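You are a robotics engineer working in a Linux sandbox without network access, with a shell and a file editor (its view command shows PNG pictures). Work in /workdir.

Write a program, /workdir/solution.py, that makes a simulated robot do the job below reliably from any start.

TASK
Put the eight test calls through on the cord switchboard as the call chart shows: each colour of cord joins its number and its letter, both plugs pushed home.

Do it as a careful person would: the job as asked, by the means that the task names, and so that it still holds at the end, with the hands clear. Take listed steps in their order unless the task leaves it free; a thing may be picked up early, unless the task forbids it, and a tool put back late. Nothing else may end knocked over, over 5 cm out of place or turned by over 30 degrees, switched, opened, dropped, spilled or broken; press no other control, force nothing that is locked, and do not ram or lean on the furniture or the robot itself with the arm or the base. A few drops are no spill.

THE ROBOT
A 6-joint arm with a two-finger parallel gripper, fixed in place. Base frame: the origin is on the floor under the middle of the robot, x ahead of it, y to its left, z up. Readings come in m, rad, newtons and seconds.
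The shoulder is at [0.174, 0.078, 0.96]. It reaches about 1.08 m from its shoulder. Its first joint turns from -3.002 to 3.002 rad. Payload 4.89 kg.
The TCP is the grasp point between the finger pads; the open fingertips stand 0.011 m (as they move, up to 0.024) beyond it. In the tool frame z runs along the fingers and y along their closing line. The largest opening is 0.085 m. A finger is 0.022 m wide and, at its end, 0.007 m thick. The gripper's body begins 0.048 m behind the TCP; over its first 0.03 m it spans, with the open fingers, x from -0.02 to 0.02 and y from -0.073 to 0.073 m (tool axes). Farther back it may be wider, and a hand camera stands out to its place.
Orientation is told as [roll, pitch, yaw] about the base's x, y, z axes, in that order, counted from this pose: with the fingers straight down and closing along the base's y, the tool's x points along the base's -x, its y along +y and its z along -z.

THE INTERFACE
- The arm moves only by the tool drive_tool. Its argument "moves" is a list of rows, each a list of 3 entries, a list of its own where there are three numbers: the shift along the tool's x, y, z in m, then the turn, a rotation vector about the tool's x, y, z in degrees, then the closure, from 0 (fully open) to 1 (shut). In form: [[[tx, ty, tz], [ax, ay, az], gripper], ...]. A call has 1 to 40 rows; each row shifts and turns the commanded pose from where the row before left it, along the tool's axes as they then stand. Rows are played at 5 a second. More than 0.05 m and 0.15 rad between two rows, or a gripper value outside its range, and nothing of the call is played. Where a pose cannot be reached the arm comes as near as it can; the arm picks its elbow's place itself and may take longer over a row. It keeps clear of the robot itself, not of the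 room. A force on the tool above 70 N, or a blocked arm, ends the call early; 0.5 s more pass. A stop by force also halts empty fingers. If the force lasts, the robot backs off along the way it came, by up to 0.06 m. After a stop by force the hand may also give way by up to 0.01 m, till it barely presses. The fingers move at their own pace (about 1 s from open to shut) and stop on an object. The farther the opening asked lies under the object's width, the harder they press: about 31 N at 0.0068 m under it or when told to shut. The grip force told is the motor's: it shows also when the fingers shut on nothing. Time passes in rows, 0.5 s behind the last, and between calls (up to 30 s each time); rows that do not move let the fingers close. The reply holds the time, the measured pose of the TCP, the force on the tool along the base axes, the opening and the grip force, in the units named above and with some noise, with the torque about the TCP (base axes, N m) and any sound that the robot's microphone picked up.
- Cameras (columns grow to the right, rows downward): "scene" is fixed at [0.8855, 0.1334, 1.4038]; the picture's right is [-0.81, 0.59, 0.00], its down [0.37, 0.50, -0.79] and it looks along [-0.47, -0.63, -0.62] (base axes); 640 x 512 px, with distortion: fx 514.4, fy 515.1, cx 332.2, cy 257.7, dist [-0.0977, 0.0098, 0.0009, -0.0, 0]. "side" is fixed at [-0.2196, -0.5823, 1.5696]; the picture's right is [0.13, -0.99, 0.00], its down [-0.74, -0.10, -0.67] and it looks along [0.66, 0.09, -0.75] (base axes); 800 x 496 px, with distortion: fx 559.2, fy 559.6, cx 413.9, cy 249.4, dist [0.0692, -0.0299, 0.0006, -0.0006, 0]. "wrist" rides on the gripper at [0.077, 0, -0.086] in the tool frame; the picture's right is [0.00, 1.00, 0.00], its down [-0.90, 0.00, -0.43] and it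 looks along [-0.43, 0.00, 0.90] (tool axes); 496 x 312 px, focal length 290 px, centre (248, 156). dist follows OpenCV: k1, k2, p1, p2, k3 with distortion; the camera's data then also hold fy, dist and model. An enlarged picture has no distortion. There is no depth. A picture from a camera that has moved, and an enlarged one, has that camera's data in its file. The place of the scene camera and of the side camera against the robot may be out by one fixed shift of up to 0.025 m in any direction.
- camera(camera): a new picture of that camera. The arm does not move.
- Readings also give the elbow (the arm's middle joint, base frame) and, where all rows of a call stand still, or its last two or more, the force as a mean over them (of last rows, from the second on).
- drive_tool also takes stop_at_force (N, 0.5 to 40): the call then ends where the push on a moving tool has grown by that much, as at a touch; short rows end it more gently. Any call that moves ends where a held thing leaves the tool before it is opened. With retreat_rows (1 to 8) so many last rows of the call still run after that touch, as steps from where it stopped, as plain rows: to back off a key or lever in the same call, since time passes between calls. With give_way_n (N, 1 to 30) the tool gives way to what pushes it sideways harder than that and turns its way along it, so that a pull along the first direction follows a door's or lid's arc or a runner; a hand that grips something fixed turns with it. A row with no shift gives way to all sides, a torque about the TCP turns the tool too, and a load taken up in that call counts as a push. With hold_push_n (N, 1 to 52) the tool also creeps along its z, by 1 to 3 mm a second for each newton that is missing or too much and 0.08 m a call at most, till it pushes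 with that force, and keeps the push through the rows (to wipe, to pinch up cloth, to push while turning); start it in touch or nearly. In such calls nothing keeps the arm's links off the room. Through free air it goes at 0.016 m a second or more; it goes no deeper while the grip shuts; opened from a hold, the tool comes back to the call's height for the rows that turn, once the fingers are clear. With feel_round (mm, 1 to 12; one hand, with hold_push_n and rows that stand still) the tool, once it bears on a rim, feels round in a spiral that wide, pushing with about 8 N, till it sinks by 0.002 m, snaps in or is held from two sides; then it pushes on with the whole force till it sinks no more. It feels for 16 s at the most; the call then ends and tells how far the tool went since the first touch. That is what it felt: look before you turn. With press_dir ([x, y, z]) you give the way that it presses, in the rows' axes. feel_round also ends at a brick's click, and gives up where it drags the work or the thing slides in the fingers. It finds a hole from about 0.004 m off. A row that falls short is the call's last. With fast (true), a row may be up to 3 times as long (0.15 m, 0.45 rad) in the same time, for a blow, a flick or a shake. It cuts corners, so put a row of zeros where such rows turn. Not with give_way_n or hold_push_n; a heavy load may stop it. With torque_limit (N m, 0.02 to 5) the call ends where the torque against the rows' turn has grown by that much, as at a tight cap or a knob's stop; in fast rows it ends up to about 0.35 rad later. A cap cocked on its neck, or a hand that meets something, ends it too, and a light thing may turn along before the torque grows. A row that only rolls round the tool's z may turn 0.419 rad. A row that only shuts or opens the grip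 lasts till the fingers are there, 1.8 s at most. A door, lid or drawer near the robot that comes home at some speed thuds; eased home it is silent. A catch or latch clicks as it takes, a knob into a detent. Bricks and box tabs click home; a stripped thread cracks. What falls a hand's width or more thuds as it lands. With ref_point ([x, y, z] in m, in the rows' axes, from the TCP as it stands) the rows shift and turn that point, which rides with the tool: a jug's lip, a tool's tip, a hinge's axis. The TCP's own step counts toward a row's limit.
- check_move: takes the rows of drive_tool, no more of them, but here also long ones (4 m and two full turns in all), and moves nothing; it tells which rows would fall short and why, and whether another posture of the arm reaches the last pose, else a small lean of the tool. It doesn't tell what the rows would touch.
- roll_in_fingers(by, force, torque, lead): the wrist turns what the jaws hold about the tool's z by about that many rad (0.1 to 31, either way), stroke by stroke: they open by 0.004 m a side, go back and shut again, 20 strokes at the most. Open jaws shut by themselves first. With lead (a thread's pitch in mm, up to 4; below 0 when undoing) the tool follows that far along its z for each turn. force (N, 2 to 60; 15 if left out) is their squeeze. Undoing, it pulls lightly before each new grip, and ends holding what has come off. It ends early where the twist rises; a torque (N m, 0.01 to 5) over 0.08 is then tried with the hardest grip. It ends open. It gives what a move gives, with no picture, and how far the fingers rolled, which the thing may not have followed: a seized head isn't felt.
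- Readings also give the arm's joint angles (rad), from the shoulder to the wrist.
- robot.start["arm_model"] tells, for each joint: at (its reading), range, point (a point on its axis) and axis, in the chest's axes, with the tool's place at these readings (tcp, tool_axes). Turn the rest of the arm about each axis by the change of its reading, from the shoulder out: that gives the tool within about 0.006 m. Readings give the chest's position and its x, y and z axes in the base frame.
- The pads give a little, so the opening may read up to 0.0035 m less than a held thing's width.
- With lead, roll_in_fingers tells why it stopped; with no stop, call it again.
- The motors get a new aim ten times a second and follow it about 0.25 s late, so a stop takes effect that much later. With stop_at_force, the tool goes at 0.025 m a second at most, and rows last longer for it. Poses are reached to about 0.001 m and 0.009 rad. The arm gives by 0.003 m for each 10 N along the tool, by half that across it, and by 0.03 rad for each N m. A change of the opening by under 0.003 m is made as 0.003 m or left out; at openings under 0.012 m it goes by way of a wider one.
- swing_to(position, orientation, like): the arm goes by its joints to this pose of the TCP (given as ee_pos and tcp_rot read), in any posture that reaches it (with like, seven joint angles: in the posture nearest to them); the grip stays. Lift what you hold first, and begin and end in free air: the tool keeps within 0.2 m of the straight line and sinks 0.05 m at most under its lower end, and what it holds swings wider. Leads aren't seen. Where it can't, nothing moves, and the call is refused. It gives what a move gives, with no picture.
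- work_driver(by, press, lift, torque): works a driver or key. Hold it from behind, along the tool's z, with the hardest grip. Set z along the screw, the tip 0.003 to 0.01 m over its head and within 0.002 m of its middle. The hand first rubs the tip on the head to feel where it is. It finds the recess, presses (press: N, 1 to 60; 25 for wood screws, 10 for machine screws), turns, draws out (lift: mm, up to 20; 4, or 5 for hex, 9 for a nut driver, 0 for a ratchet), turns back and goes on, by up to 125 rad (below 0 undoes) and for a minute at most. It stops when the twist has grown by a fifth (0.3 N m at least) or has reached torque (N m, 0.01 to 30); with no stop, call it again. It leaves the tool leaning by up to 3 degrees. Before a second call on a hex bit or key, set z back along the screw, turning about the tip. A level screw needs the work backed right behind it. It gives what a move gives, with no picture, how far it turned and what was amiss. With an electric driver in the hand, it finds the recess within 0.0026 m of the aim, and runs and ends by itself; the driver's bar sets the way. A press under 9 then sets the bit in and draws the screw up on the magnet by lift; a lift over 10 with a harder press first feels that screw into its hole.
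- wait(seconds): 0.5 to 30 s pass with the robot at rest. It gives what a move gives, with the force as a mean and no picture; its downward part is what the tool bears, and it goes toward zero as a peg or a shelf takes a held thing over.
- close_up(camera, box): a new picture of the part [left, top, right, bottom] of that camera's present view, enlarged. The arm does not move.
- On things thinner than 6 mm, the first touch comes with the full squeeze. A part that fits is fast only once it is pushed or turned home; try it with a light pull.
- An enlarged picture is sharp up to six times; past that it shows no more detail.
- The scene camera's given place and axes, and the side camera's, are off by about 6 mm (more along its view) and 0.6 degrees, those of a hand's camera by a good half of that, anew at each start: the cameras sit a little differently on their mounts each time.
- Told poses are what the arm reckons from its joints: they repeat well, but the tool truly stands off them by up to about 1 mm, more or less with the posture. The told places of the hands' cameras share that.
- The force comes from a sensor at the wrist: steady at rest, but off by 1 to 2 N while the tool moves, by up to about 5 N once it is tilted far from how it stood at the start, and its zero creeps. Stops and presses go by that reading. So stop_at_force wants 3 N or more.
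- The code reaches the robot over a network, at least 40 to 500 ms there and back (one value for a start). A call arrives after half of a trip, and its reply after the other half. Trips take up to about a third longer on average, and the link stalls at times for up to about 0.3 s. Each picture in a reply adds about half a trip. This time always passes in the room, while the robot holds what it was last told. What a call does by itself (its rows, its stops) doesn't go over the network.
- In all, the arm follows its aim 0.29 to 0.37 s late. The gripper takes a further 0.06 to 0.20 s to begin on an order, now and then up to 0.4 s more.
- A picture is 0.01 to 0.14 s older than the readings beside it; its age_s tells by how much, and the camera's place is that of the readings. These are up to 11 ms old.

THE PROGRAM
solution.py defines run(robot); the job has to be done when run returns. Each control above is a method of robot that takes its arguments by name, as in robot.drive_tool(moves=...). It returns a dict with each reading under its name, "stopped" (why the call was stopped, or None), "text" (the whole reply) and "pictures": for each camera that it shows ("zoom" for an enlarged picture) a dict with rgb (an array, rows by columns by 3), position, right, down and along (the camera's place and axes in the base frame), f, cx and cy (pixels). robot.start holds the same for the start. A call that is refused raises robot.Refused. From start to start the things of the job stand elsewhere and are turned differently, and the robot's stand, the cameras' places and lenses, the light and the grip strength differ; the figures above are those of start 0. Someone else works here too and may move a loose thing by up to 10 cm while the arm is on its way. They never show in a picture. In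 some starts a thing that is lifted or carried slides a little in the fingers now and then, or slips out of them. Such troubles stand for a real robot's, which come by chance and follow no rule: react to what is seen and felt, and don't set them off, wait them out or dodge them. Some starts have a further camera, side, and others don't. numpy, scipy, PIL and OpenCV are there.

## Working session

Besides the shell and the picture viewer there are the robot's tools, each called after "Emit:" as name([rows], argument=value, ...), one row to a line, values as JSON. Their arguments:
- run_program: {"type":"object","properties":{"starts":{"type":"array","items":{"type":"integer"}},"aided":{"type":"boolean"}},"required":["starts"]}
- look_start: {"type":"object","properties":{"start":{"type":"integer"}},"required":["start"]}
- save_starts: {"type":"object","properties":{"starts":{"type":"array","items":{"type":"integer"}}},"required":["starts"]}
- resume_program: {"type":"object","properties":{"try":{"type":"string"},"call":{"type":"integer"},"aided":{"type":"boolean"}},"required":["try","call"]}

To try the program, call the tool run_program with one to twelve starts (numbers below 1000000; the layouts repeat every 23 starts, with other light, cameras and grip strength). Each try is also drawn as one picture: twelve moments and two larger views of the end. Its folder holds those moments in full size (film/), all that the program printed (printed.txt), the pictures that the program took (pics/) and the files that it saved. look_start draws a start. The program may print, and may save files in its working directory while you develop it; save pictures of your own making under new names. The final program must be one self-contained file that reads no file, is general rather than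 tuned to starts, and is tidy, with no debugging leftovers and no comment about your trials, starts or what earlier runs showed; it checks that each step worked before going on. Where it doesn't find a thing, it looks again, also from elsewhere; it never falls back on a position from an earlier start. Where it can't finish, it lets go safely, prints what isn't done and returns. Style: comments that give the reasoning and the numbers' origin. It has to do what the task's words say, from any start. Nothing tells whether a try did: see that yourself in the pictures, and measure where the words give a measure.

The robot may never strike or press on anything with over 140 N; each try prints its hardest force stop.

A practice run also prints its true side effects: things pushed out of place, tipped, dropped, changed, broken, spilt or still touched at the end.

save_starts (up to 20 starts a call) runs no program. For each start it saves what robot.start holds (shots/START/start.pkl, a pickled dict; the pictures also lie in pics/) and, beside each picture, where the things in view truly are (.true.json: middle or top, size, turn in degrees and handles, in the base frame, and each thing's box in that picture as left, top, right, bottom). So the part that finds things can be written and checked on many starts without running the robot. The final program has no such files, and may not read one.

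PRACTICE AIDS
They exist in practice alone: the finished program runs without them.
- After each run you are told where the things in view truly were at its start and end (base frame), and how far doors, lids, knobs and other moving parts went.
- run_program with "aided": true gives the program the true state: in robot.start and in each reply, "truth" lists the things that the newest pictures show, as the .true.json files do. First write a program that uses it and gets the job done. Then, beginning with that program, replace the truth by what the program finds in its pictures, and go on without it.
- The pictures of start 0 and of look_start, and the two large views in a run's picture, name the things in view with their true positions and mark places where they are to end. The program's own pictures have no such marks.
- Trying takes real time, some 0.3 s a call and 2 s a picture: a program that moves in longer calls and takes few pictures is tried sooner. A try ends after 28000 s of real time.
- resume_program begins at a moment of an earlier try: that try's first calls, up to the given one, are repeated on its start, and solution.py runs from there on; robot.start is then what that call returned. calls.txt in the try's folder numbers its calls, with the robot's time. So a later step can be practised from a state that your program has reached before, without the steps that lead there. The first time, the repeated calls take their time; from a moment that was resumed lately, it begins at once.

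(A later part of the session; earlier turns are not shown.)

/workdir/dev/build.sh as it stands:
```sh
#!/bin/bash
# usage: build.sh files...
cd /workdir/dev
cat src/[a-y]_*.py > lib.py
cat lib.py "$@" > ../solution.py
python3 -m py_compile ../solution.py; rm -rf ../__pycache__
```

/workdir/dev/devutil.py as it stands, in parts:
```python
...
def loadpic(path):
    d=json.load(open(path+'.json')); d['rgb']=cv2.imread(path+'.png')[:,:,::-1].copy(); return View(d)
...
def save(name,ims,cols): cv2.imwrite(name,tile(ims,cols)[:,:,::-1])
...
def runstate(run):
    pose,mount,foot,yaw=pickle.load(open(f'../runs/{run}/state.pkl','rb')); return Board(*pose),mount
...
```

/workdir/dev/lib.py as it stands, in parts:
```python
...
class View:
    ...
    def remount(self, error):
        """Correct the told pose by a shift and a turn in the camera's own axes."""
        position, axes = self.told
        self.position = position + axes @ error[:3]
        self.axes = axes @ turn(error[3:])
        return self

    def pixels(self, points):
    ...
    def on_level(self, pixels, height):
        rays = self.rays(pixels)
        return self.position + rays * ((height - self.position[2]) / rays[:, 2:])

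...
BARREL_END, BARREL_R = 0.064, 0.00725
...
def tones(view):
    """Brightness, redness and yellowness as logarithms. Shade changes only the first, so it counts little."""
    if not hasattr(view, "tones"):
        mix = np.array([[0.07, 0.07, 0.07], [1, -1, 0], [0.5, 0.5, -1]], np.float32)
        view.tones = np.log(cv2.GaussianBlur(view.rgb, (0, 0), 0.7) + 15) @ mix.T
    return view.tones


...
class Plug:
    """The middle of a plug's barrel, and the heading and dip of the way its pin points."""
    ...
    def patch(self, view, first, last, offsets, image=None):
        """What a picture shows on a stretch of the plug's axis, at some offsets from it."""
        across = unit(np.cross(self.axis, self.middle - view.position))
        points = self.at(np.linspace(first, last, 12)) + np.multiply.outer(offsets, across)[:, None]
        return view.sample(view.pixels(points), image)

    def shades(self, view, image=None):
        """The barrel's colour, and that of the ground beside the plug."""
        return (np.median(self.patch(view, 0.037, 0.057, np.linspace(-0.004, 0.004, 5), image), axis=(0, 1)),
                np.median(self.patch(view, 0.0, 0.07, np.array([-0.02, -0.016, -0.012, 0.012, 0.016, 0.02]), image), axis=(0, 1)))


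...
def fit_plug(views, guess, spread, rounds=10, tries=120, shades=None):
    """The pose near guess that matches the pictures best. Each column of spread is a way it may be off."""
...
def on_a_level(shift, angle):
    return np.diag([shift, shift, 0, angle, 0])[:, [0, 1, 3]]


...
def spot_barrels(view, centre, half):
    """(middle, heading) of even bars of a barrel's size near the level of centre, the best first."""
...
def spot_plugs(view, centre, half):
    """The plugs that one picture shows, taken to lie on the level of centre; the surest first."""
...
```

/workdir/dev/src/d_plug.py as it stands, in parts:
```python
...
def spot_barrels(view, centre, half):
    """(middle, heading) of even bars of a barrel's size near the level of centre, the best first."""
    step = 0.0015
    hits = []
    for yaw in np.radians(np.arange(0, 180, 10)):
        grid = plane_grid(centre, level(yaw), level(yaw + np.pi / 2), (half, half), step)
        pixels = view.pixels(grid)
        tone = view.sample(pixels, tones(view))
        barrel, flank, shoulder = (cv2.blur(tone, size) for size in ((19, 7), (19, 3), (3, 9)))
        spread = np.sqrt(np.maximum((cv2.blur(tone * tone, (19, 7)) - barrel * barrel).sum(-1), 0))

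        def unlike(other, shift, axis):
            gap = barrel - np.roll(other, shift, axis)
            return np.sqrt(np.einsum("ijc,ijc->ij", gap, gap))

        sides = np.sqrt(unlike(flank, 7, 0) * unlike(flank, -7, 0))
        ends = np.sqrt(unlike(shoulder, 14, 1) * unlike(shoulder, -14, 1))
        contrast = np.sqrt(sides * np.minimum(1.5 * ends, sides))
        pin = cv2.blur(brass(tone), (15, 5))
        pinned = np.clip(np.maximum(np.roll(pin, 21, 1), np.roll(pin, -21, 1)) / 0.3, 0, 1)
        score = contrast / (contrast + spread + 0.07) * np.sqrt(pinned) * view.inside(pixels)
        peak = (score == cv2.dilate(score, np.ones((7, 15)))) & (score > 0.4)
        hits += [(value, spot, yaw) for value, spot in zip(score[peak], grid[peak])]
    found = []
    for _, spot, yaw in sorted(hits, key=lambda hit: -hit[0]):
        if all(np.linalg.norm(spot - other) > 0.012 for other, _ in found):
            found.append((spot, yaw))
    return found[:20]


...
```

View /workdir/dev/m0.png

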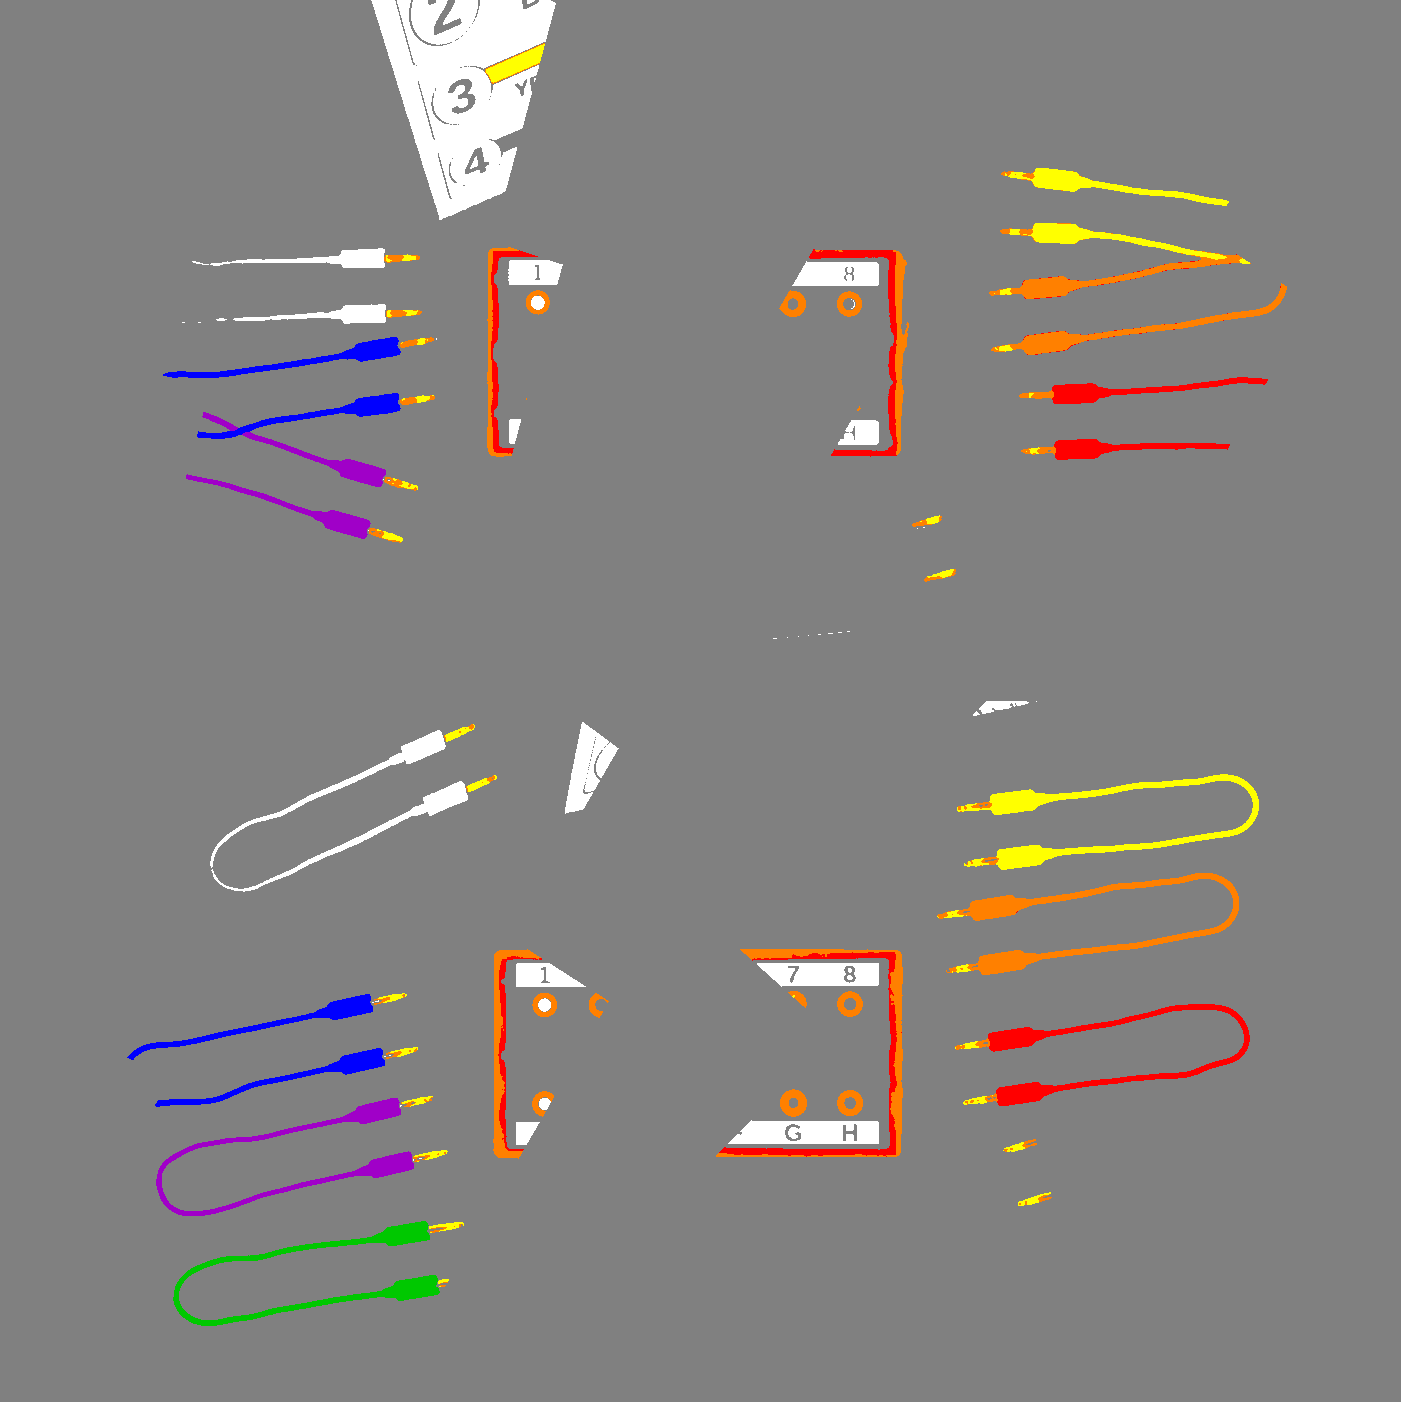

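```bash
cd /workdir/dev; cat > t13.py <<'E'
from devutil import *
import sys,time
ims=[]
for run in sys.argv[1:]:
    b,m=runstate(run)
    fs=sorted(glob.glob(f'../runs/{run}/pics/*.png')); fs=[f for f in fs if 'scene' not in f and 'side' not in f]
    k=[i for i in range(len(fs)-8) if all('wrist' in fs[i+3*j] and 'zoom' in fs[i+3*j+1] and 'zoom' in fs[i+3*j+2] for j in range(3))][0]
    V=[loadpic(fs[k+3*j+i][:-4]).remount(m) for j in (0,2) for i in (0,1)]
    for v in V:
        c=v.on_level(v.size/2,b.table+BARREL_R)[0]; ps=spot_plugs(v,c,0.22)
        print(v.size,[(p.colour[:3],round(p.score,2)) for p in ps]); ims.append(v.rgb)
save('m0.png',ims,2)
E
python3 t13.py 012_start2 012_start9
```

```text
[496 312] [('red', np.float64(0.43)), ('yel', np.float64(0.4)), ('yel', np.float64(0.39)), ('ora', np.float64(0.34)), ('ora', np.float64(0.32)), ('ora', np.float64(0.3)), ('red', np.float64(0.26)), ('whi', np.float64(0.25)), ('bla', np.float64(0.22))]
[496 312] [('yel', np.float64(0.67)), ('ora', np.float64(0.65)), ('ora', np.float64(0.65)), ('yel', np.float64(0.65)), ('red', np.float64(0.63)), ('red', np.float64(0.62))]
[496 312] [('pur', np.float64(0.41)), ('pur', np.float64(0.4)), ('whi', np.float64(0.4)), ('blu', np.float64(0.39)), ('blu', np.float64(0.38)), ('whi', np.float64(0.34)), ('yel', np.float64(0.33))]
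[496 312] [('pur', np.float64(0.75)), ('pur', np.float64(0.74)), ('blu', np.float64(0.71)), ('whi', np.float64(0.68)), ('whi', np.float64(0.67)), ('blu', np.float64(0.66))]
[496 312] [('ora', np.float64(0.46)), ('red', np.float64(0.42)), ('ora', np.float64(0.38)), ('yel', np.float64(0.37)), ('red', np.float64(0.36)), ('yel', np.float64(0.33))]
[496 312] [('red', np.float64(0.73)), ('red', np.float64(0.72)), ('ora', np.float64(0.66)), ('ora', np.float64(0.43))]
[496 312] [('whi', np.float64(0.52)), ('blu', np.float64(0.5)), ('whi', np.float64(0.48)), ('gre', np.float64(0.47)), ('blu', np.float64(0.47)), ('pur', np.float64(0.43)), ('pur', np.float64(0.34)), ('whi', np.float64(0.21))]
[496 312] [('pur', np.float64(0.74)), ('gre', np.float64(0.74)), ('blu', np.float64(0.71)), ('pur', np.float64(0.7)), ('blu', np.float64(0.6)), ('gre', np.float64(0.37))]
```

View /workdir/dev/m0.png

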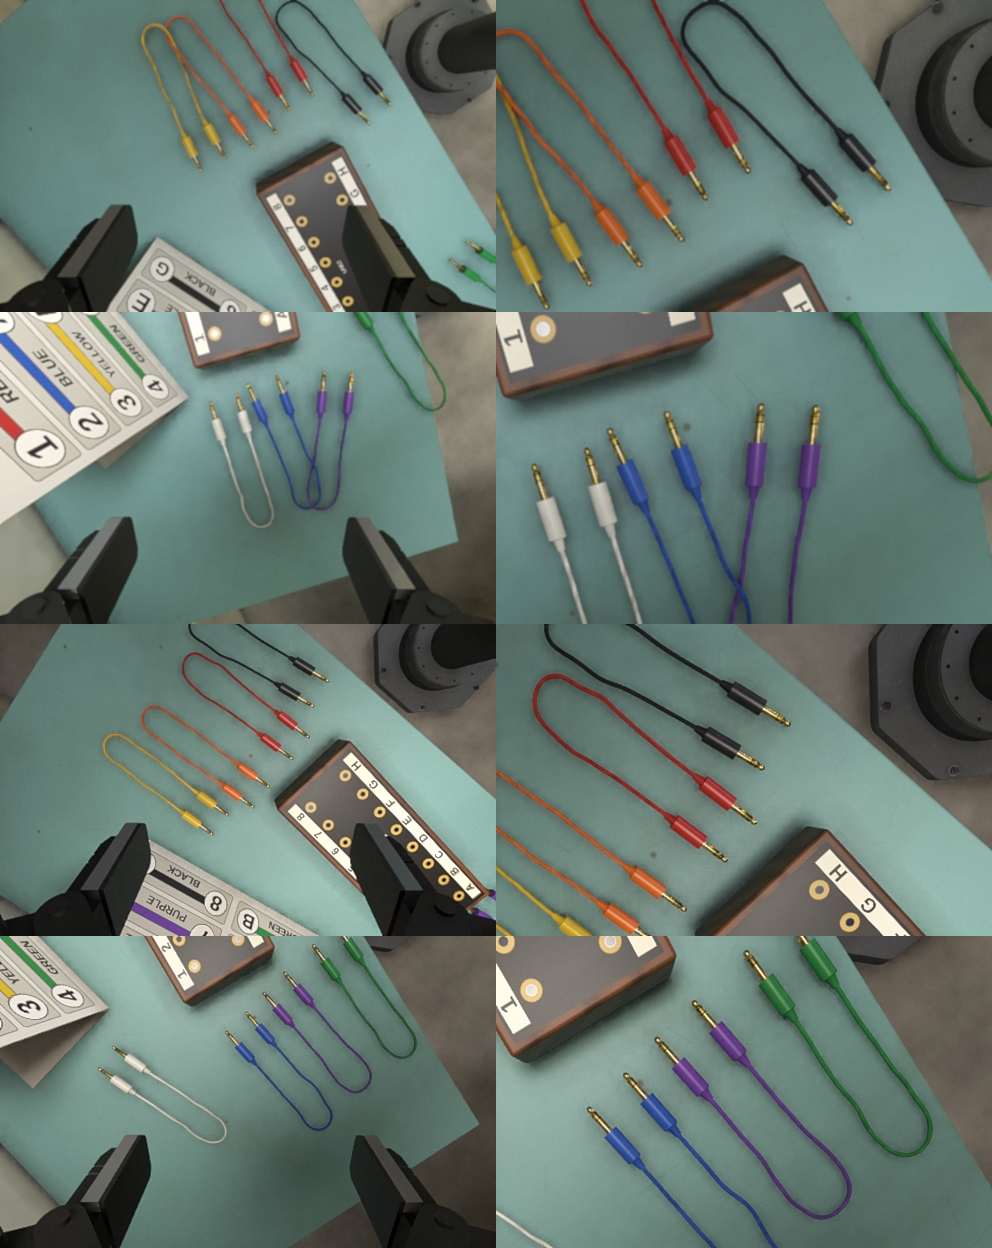

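```bash
cd /workdir/dev; cat > t14.py <<'E'
from devutil import *
import lib
for run,n,pts in (('012_start2',27,[(316,186),(362,152)]),('012_start9',27,[(248,72),(224,116)])):
    b,m=runstate(run)
    fs=sorted(glob.glob(f'../runs/{run}/pics/*.png')); fs=[f for f in fs if 'scene' not in f and 'side' not in f]
    k=[i for i in range(len(fs)-8) if all('wrist' in fs[i+3*j] and 'zoom' in fs[i+3*j+1] and 'zoom' in fs[i+3*j+2] for j in range(3))][0]
    v=loadpic(fs[k+1][:-4]).remount(m)
    c=v.on_level(v.size/2,b.table+BARREL_R)[0]
    print([(v.pixels(s).round(),round(np.degrees(y))) for s,y in spot_barrels(v,c,0.22)])
    for p in pts:
        X=v.on_level(p,c[2])[0]
        best=max((fit_plug([v],Plug([*X,y,0]),on_a_level(0.002,0.1)) for y in np.radians(np.arange(0,360,15))),key=lambda p:p.quality)
        print(best.quality,best.shades(v),best.shades(v,tones(v)))
        print(best.patch(v,0.04,0.055,np.linspace(-0.01,0.01,11)).mean(1).round().tolist())
E
python3 t14.py
```

```text
[(array([184., 153.]), 40), (array([226., 126.]), 40), (array([115., 225.]), 40), (array([ 52., 165.]), 60), (array([155., 199.]), 50), (array([ 70., 240.]), 40), (array([ 31., 263.]), 30), (array([  1., 114.]), 10), (array([ 46., 246.]), 70), (array([ 88., 225.]), 0), (array([174., 183.]), 10), (array([  5., 247.]), 10), (array([  0., 229.]), 50), (array([134., 211.]), 10), (array([ 23., 286.]), 60), (array([ 34., 301.]), 20), (array([ 56., 264.]), 80), (array([  6., 134.]), 0), (array([209., 147.]), 80), (array([143., 223.]), 90)]
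0.5187291805829226 (array([41.0107, 41.7622, 43.2744], dtype=float32), array([110.1289, 138.6504, 135.2344], dtype=float32)) (array([ 0.8579, -0.005 , -0.005 ], dtype=float32), array([ 1.0411, -0.2186, -0.084 ], dtype=float32))
[[90.0, 112.0, 109.0], [81.0, 98.0, 96.0], [37.0, 45.0, 44.0], [27.0, 30.0, 29.0], [37.0, 38.0, 37.0], [93.0, 93.0, 93.0], [90.0, 89.0, 90.0], [41.0, 41.0, 43.0], [41.0, 45.0, 47.0], [84.0, 102.0, 100.0], [98.0, 125.0, 122.0]]
0.535033953054847 (array([43.5234, 43.1992, 43.8789], dtype=float32), array([108.7285, 140.8677, 136.5518], dtype=float32)) (array([ 0.8644, -0.    , -0.0003], dtype=float32), array([ 1.0419, -0.2325, -0.0871], dtype=float32))
[[81.0, 104.0, 102.0], [73.0, 91.0, 89.0], [38.0, 48.0, 46.0], [26.0, 29.0, 28.0], [33.0, 34.0, 33.0], [72.0, 72.0, 72.0], [99.0, 99.0, 99.0], [43.0, 43.0, 43.0], [40.0, 43.0, 44.0], [77.0, 96.0, 93.0], [100.0, 130.0, 127.0]]
[(array([ 81., 307.]), 40), (array([100., 300.]), 70), (array([151., 256.]), 50), (array([124., 293.]), 40), (array([191., 207.]), 50), (array([219., 168.]), 50), (array([ 57., 310.]), 10), (array([ 33., 251.]), 10), (array([ 22., 243.]), 0), (array([ 44., 294.]), 50), (array([ 82., 284.]), 80), (array([111., 307.]), 60), (array([ 49., 261.]), 20), (array([134., 274.]), 10), (array([ 68., 304.]), 30), (array([147., 282.]), 90), (array([  2., 263.]), 50), (array([223., 143.]), 90), (array([216., 196.]), 90), (array([204., 187.]), 10)]
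0.5814764930156555 (array([43.7812, 42.8906, 46.3594], dtype=float32), array([102.8496, 129.2812, 120.1484], dtype=float32)) (array([0.86  , 0.0272, 0.0436], dtype=float32), array([ 1.026 , -0.1905, -0.0359], dtype=float32))
[[80.0, 97.0, 90.0], [72.0, 84.0, 79.0], [23.0, 25.0, 23.0], [29.0, 28.0, 27.0], [43.0, 40.0, 38.0], [107.0, 103.0, 100.0], [55.0, 53.0, 51.0], [43.0, 43.0, 46.0], [38.0, 43.0, 44.0], [97.0, 116.0, 110.0], [94.0, 117.0, 109.0]]
0.5477089200347963 (array([47.6484, 45.5869, 47.8525], dtype=float32), array([105.1533, 127.3833, 118.708 ], dtype=float32)) (array([0.8715, 0.0357, 0.0472], dtype=float32), array([ 1.0246, -0.1759, -0.0238], dtype=float32))
[[87.0, 103.0, 96.0], [82.0, 94.0, 89.0], [26.0, 27.0, 25.0], [32.0, 30.0, 29.0], [47.0, 44.0, 42.0], [114.0, 110.0, 106.0], [56.0, 53.0, 52.0], [45.0, 44.0, 48.0], [38.0, 40.0, 43.0], [95.0, 110.0, 104.0], [94.0, 113.0, 105.0]]
```

```bash
cd /workdir/dev; python3 - <<'E'
p='src/d_plug.py'; s=open(p).read()
s=s.replace("""    step = 0.0015
    hits = []
""","""    step = 0.0015
    hits = []
    ground = np.median(tones(view)[::4, ::4], axis=(0, 1))
""")
s=s.replace("""        contrast = np.sqrt(sides * np.minimum(1.5 * ends, sides))
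""","""        contrast = np.minimum(np.sqrt(sides * np.minimum(1.5 * ends, sides)), 1.5 * np.linalg.norm(barrel - ground, axis=-1))
""")
s=s.replace("return found[:20]","return found[:30]")
open(p,'w').write(s)
E
./build.sh; python3 t13.py 012_start2 012_start9 | sed 's/np.float64//g'; cat t5.py
```

```text
[496 312] [('red', (0.43)), ('yel', (0.4)), ('yel', (0.39)), ('ora', (0.34)), ('ora', (0.32)), ('ora', (0.3)), ('red', (0.26)), ('whi', (0.25)), ('bla', (0.23)), ('bla', (0.22)), ('yel', (0.21)), ('bla', (0.21))]
[496 312] [('yel', (0.67)), ('ora', (0.65)), ('ora', (0.65)), ('yel', (0.65)), ('red', (0.63)), ('red', (0.62)), ('bla', (0.52)), ('bla', (0.48)), ('whi', (0.27))]
[496 312] [('pur', (0.41)), ('pur', (0.4)), ('whi', (0.4)), ('blu', (0.39)), ('blu', (0.38)), ('whi', (0.34)), ('yel', (0.33))]
[496 312] [('pur', (0.75)), ('pur', (0.74)), ('blu', (0.71)), ('whi', (0.68)), ('whi', (0.67)), ('blu', (0.66)), ('red', (0.22)), ('red', (0.21))]
[496 312] [('ora', (0.46)), ('red', (0.42)), ('ora', (0.38)), ('yel', (0.37)), ('red', (0.36)), ('yel', (0.33)), ('bla', (0.27)), ('bla', (0.22)), ('bla', (0.22)), ('whi', (0.21)), ('whi', (0.21))]
[496 312] [('red', (0.73)), ('red', (0.72)), ('ora', (0.66)), ('bla', (0.58)), ('bla', (0.54)), ('ora', (0.43)), ('whi', (0.35)), ('whi', (0.21))]
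[496 312] [('whi', (0.52)), ('blu', (0.5)), ('whi', (0.48)), ('gre', (0.47)), ('blu', (0.47)), ('pur', (0.43)), ('pur', (0.34)), ('whi', (0.21))]
[496 312] [('pur', (0.74)), ('gre', (0.74)), ('blu', (0.71)), ('pur', (0.7)), ('blu', (0.6)), ('gre', (0.37)), ('ora', (0.26)), ('ora', (0.25))]
from devutil import *
import time,sys
def draw(v,plugs,im=None):
    im=np.ascontiguousarray(v.rgb.astype(np.uint8)) if im is None else im
    for p in plugs:
        a,b=v.pixels(p.at(np.array([0,0.064]))).round().astype(int)
        cv2.line(im,tuple(a),tuple(b),(255,0,255),1); cv2.circle(im,tuple(a),2,(255,255,255),-1)
        cv2.putText(im,'%s %.2f %.2f'%((p.colour or '')[:3],p.quality,p.score),tuple(b+[3,-4]),0,0.35,(0,0,0),1)
    return im
if __name__=='__main__':
  import multiprocessing as mp
  def job(s):
    V,b,m=load11(s); out=[]
    for k in (0,2,4,6,8):
        v=V[k]; c=v.on_level(v.centre,b.table+BARREL_R)[0]
        Q=spot_plugs(v,c,0.3)
        out.append(Q)
    return out
  R=dict(zip(S11,mp.Pool(2).map(job,S11)))
  pickle.dump(R,open('/tmp/R.pkl','wb'))
  ims=[]
  for s in (3,4,5,16):
    V,b,m=load11(s)
    ims+=[draw(V[k],R[s][k//2]) for k in (0,4,6)]
  save('/tmp/va.png',ims,3)
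```

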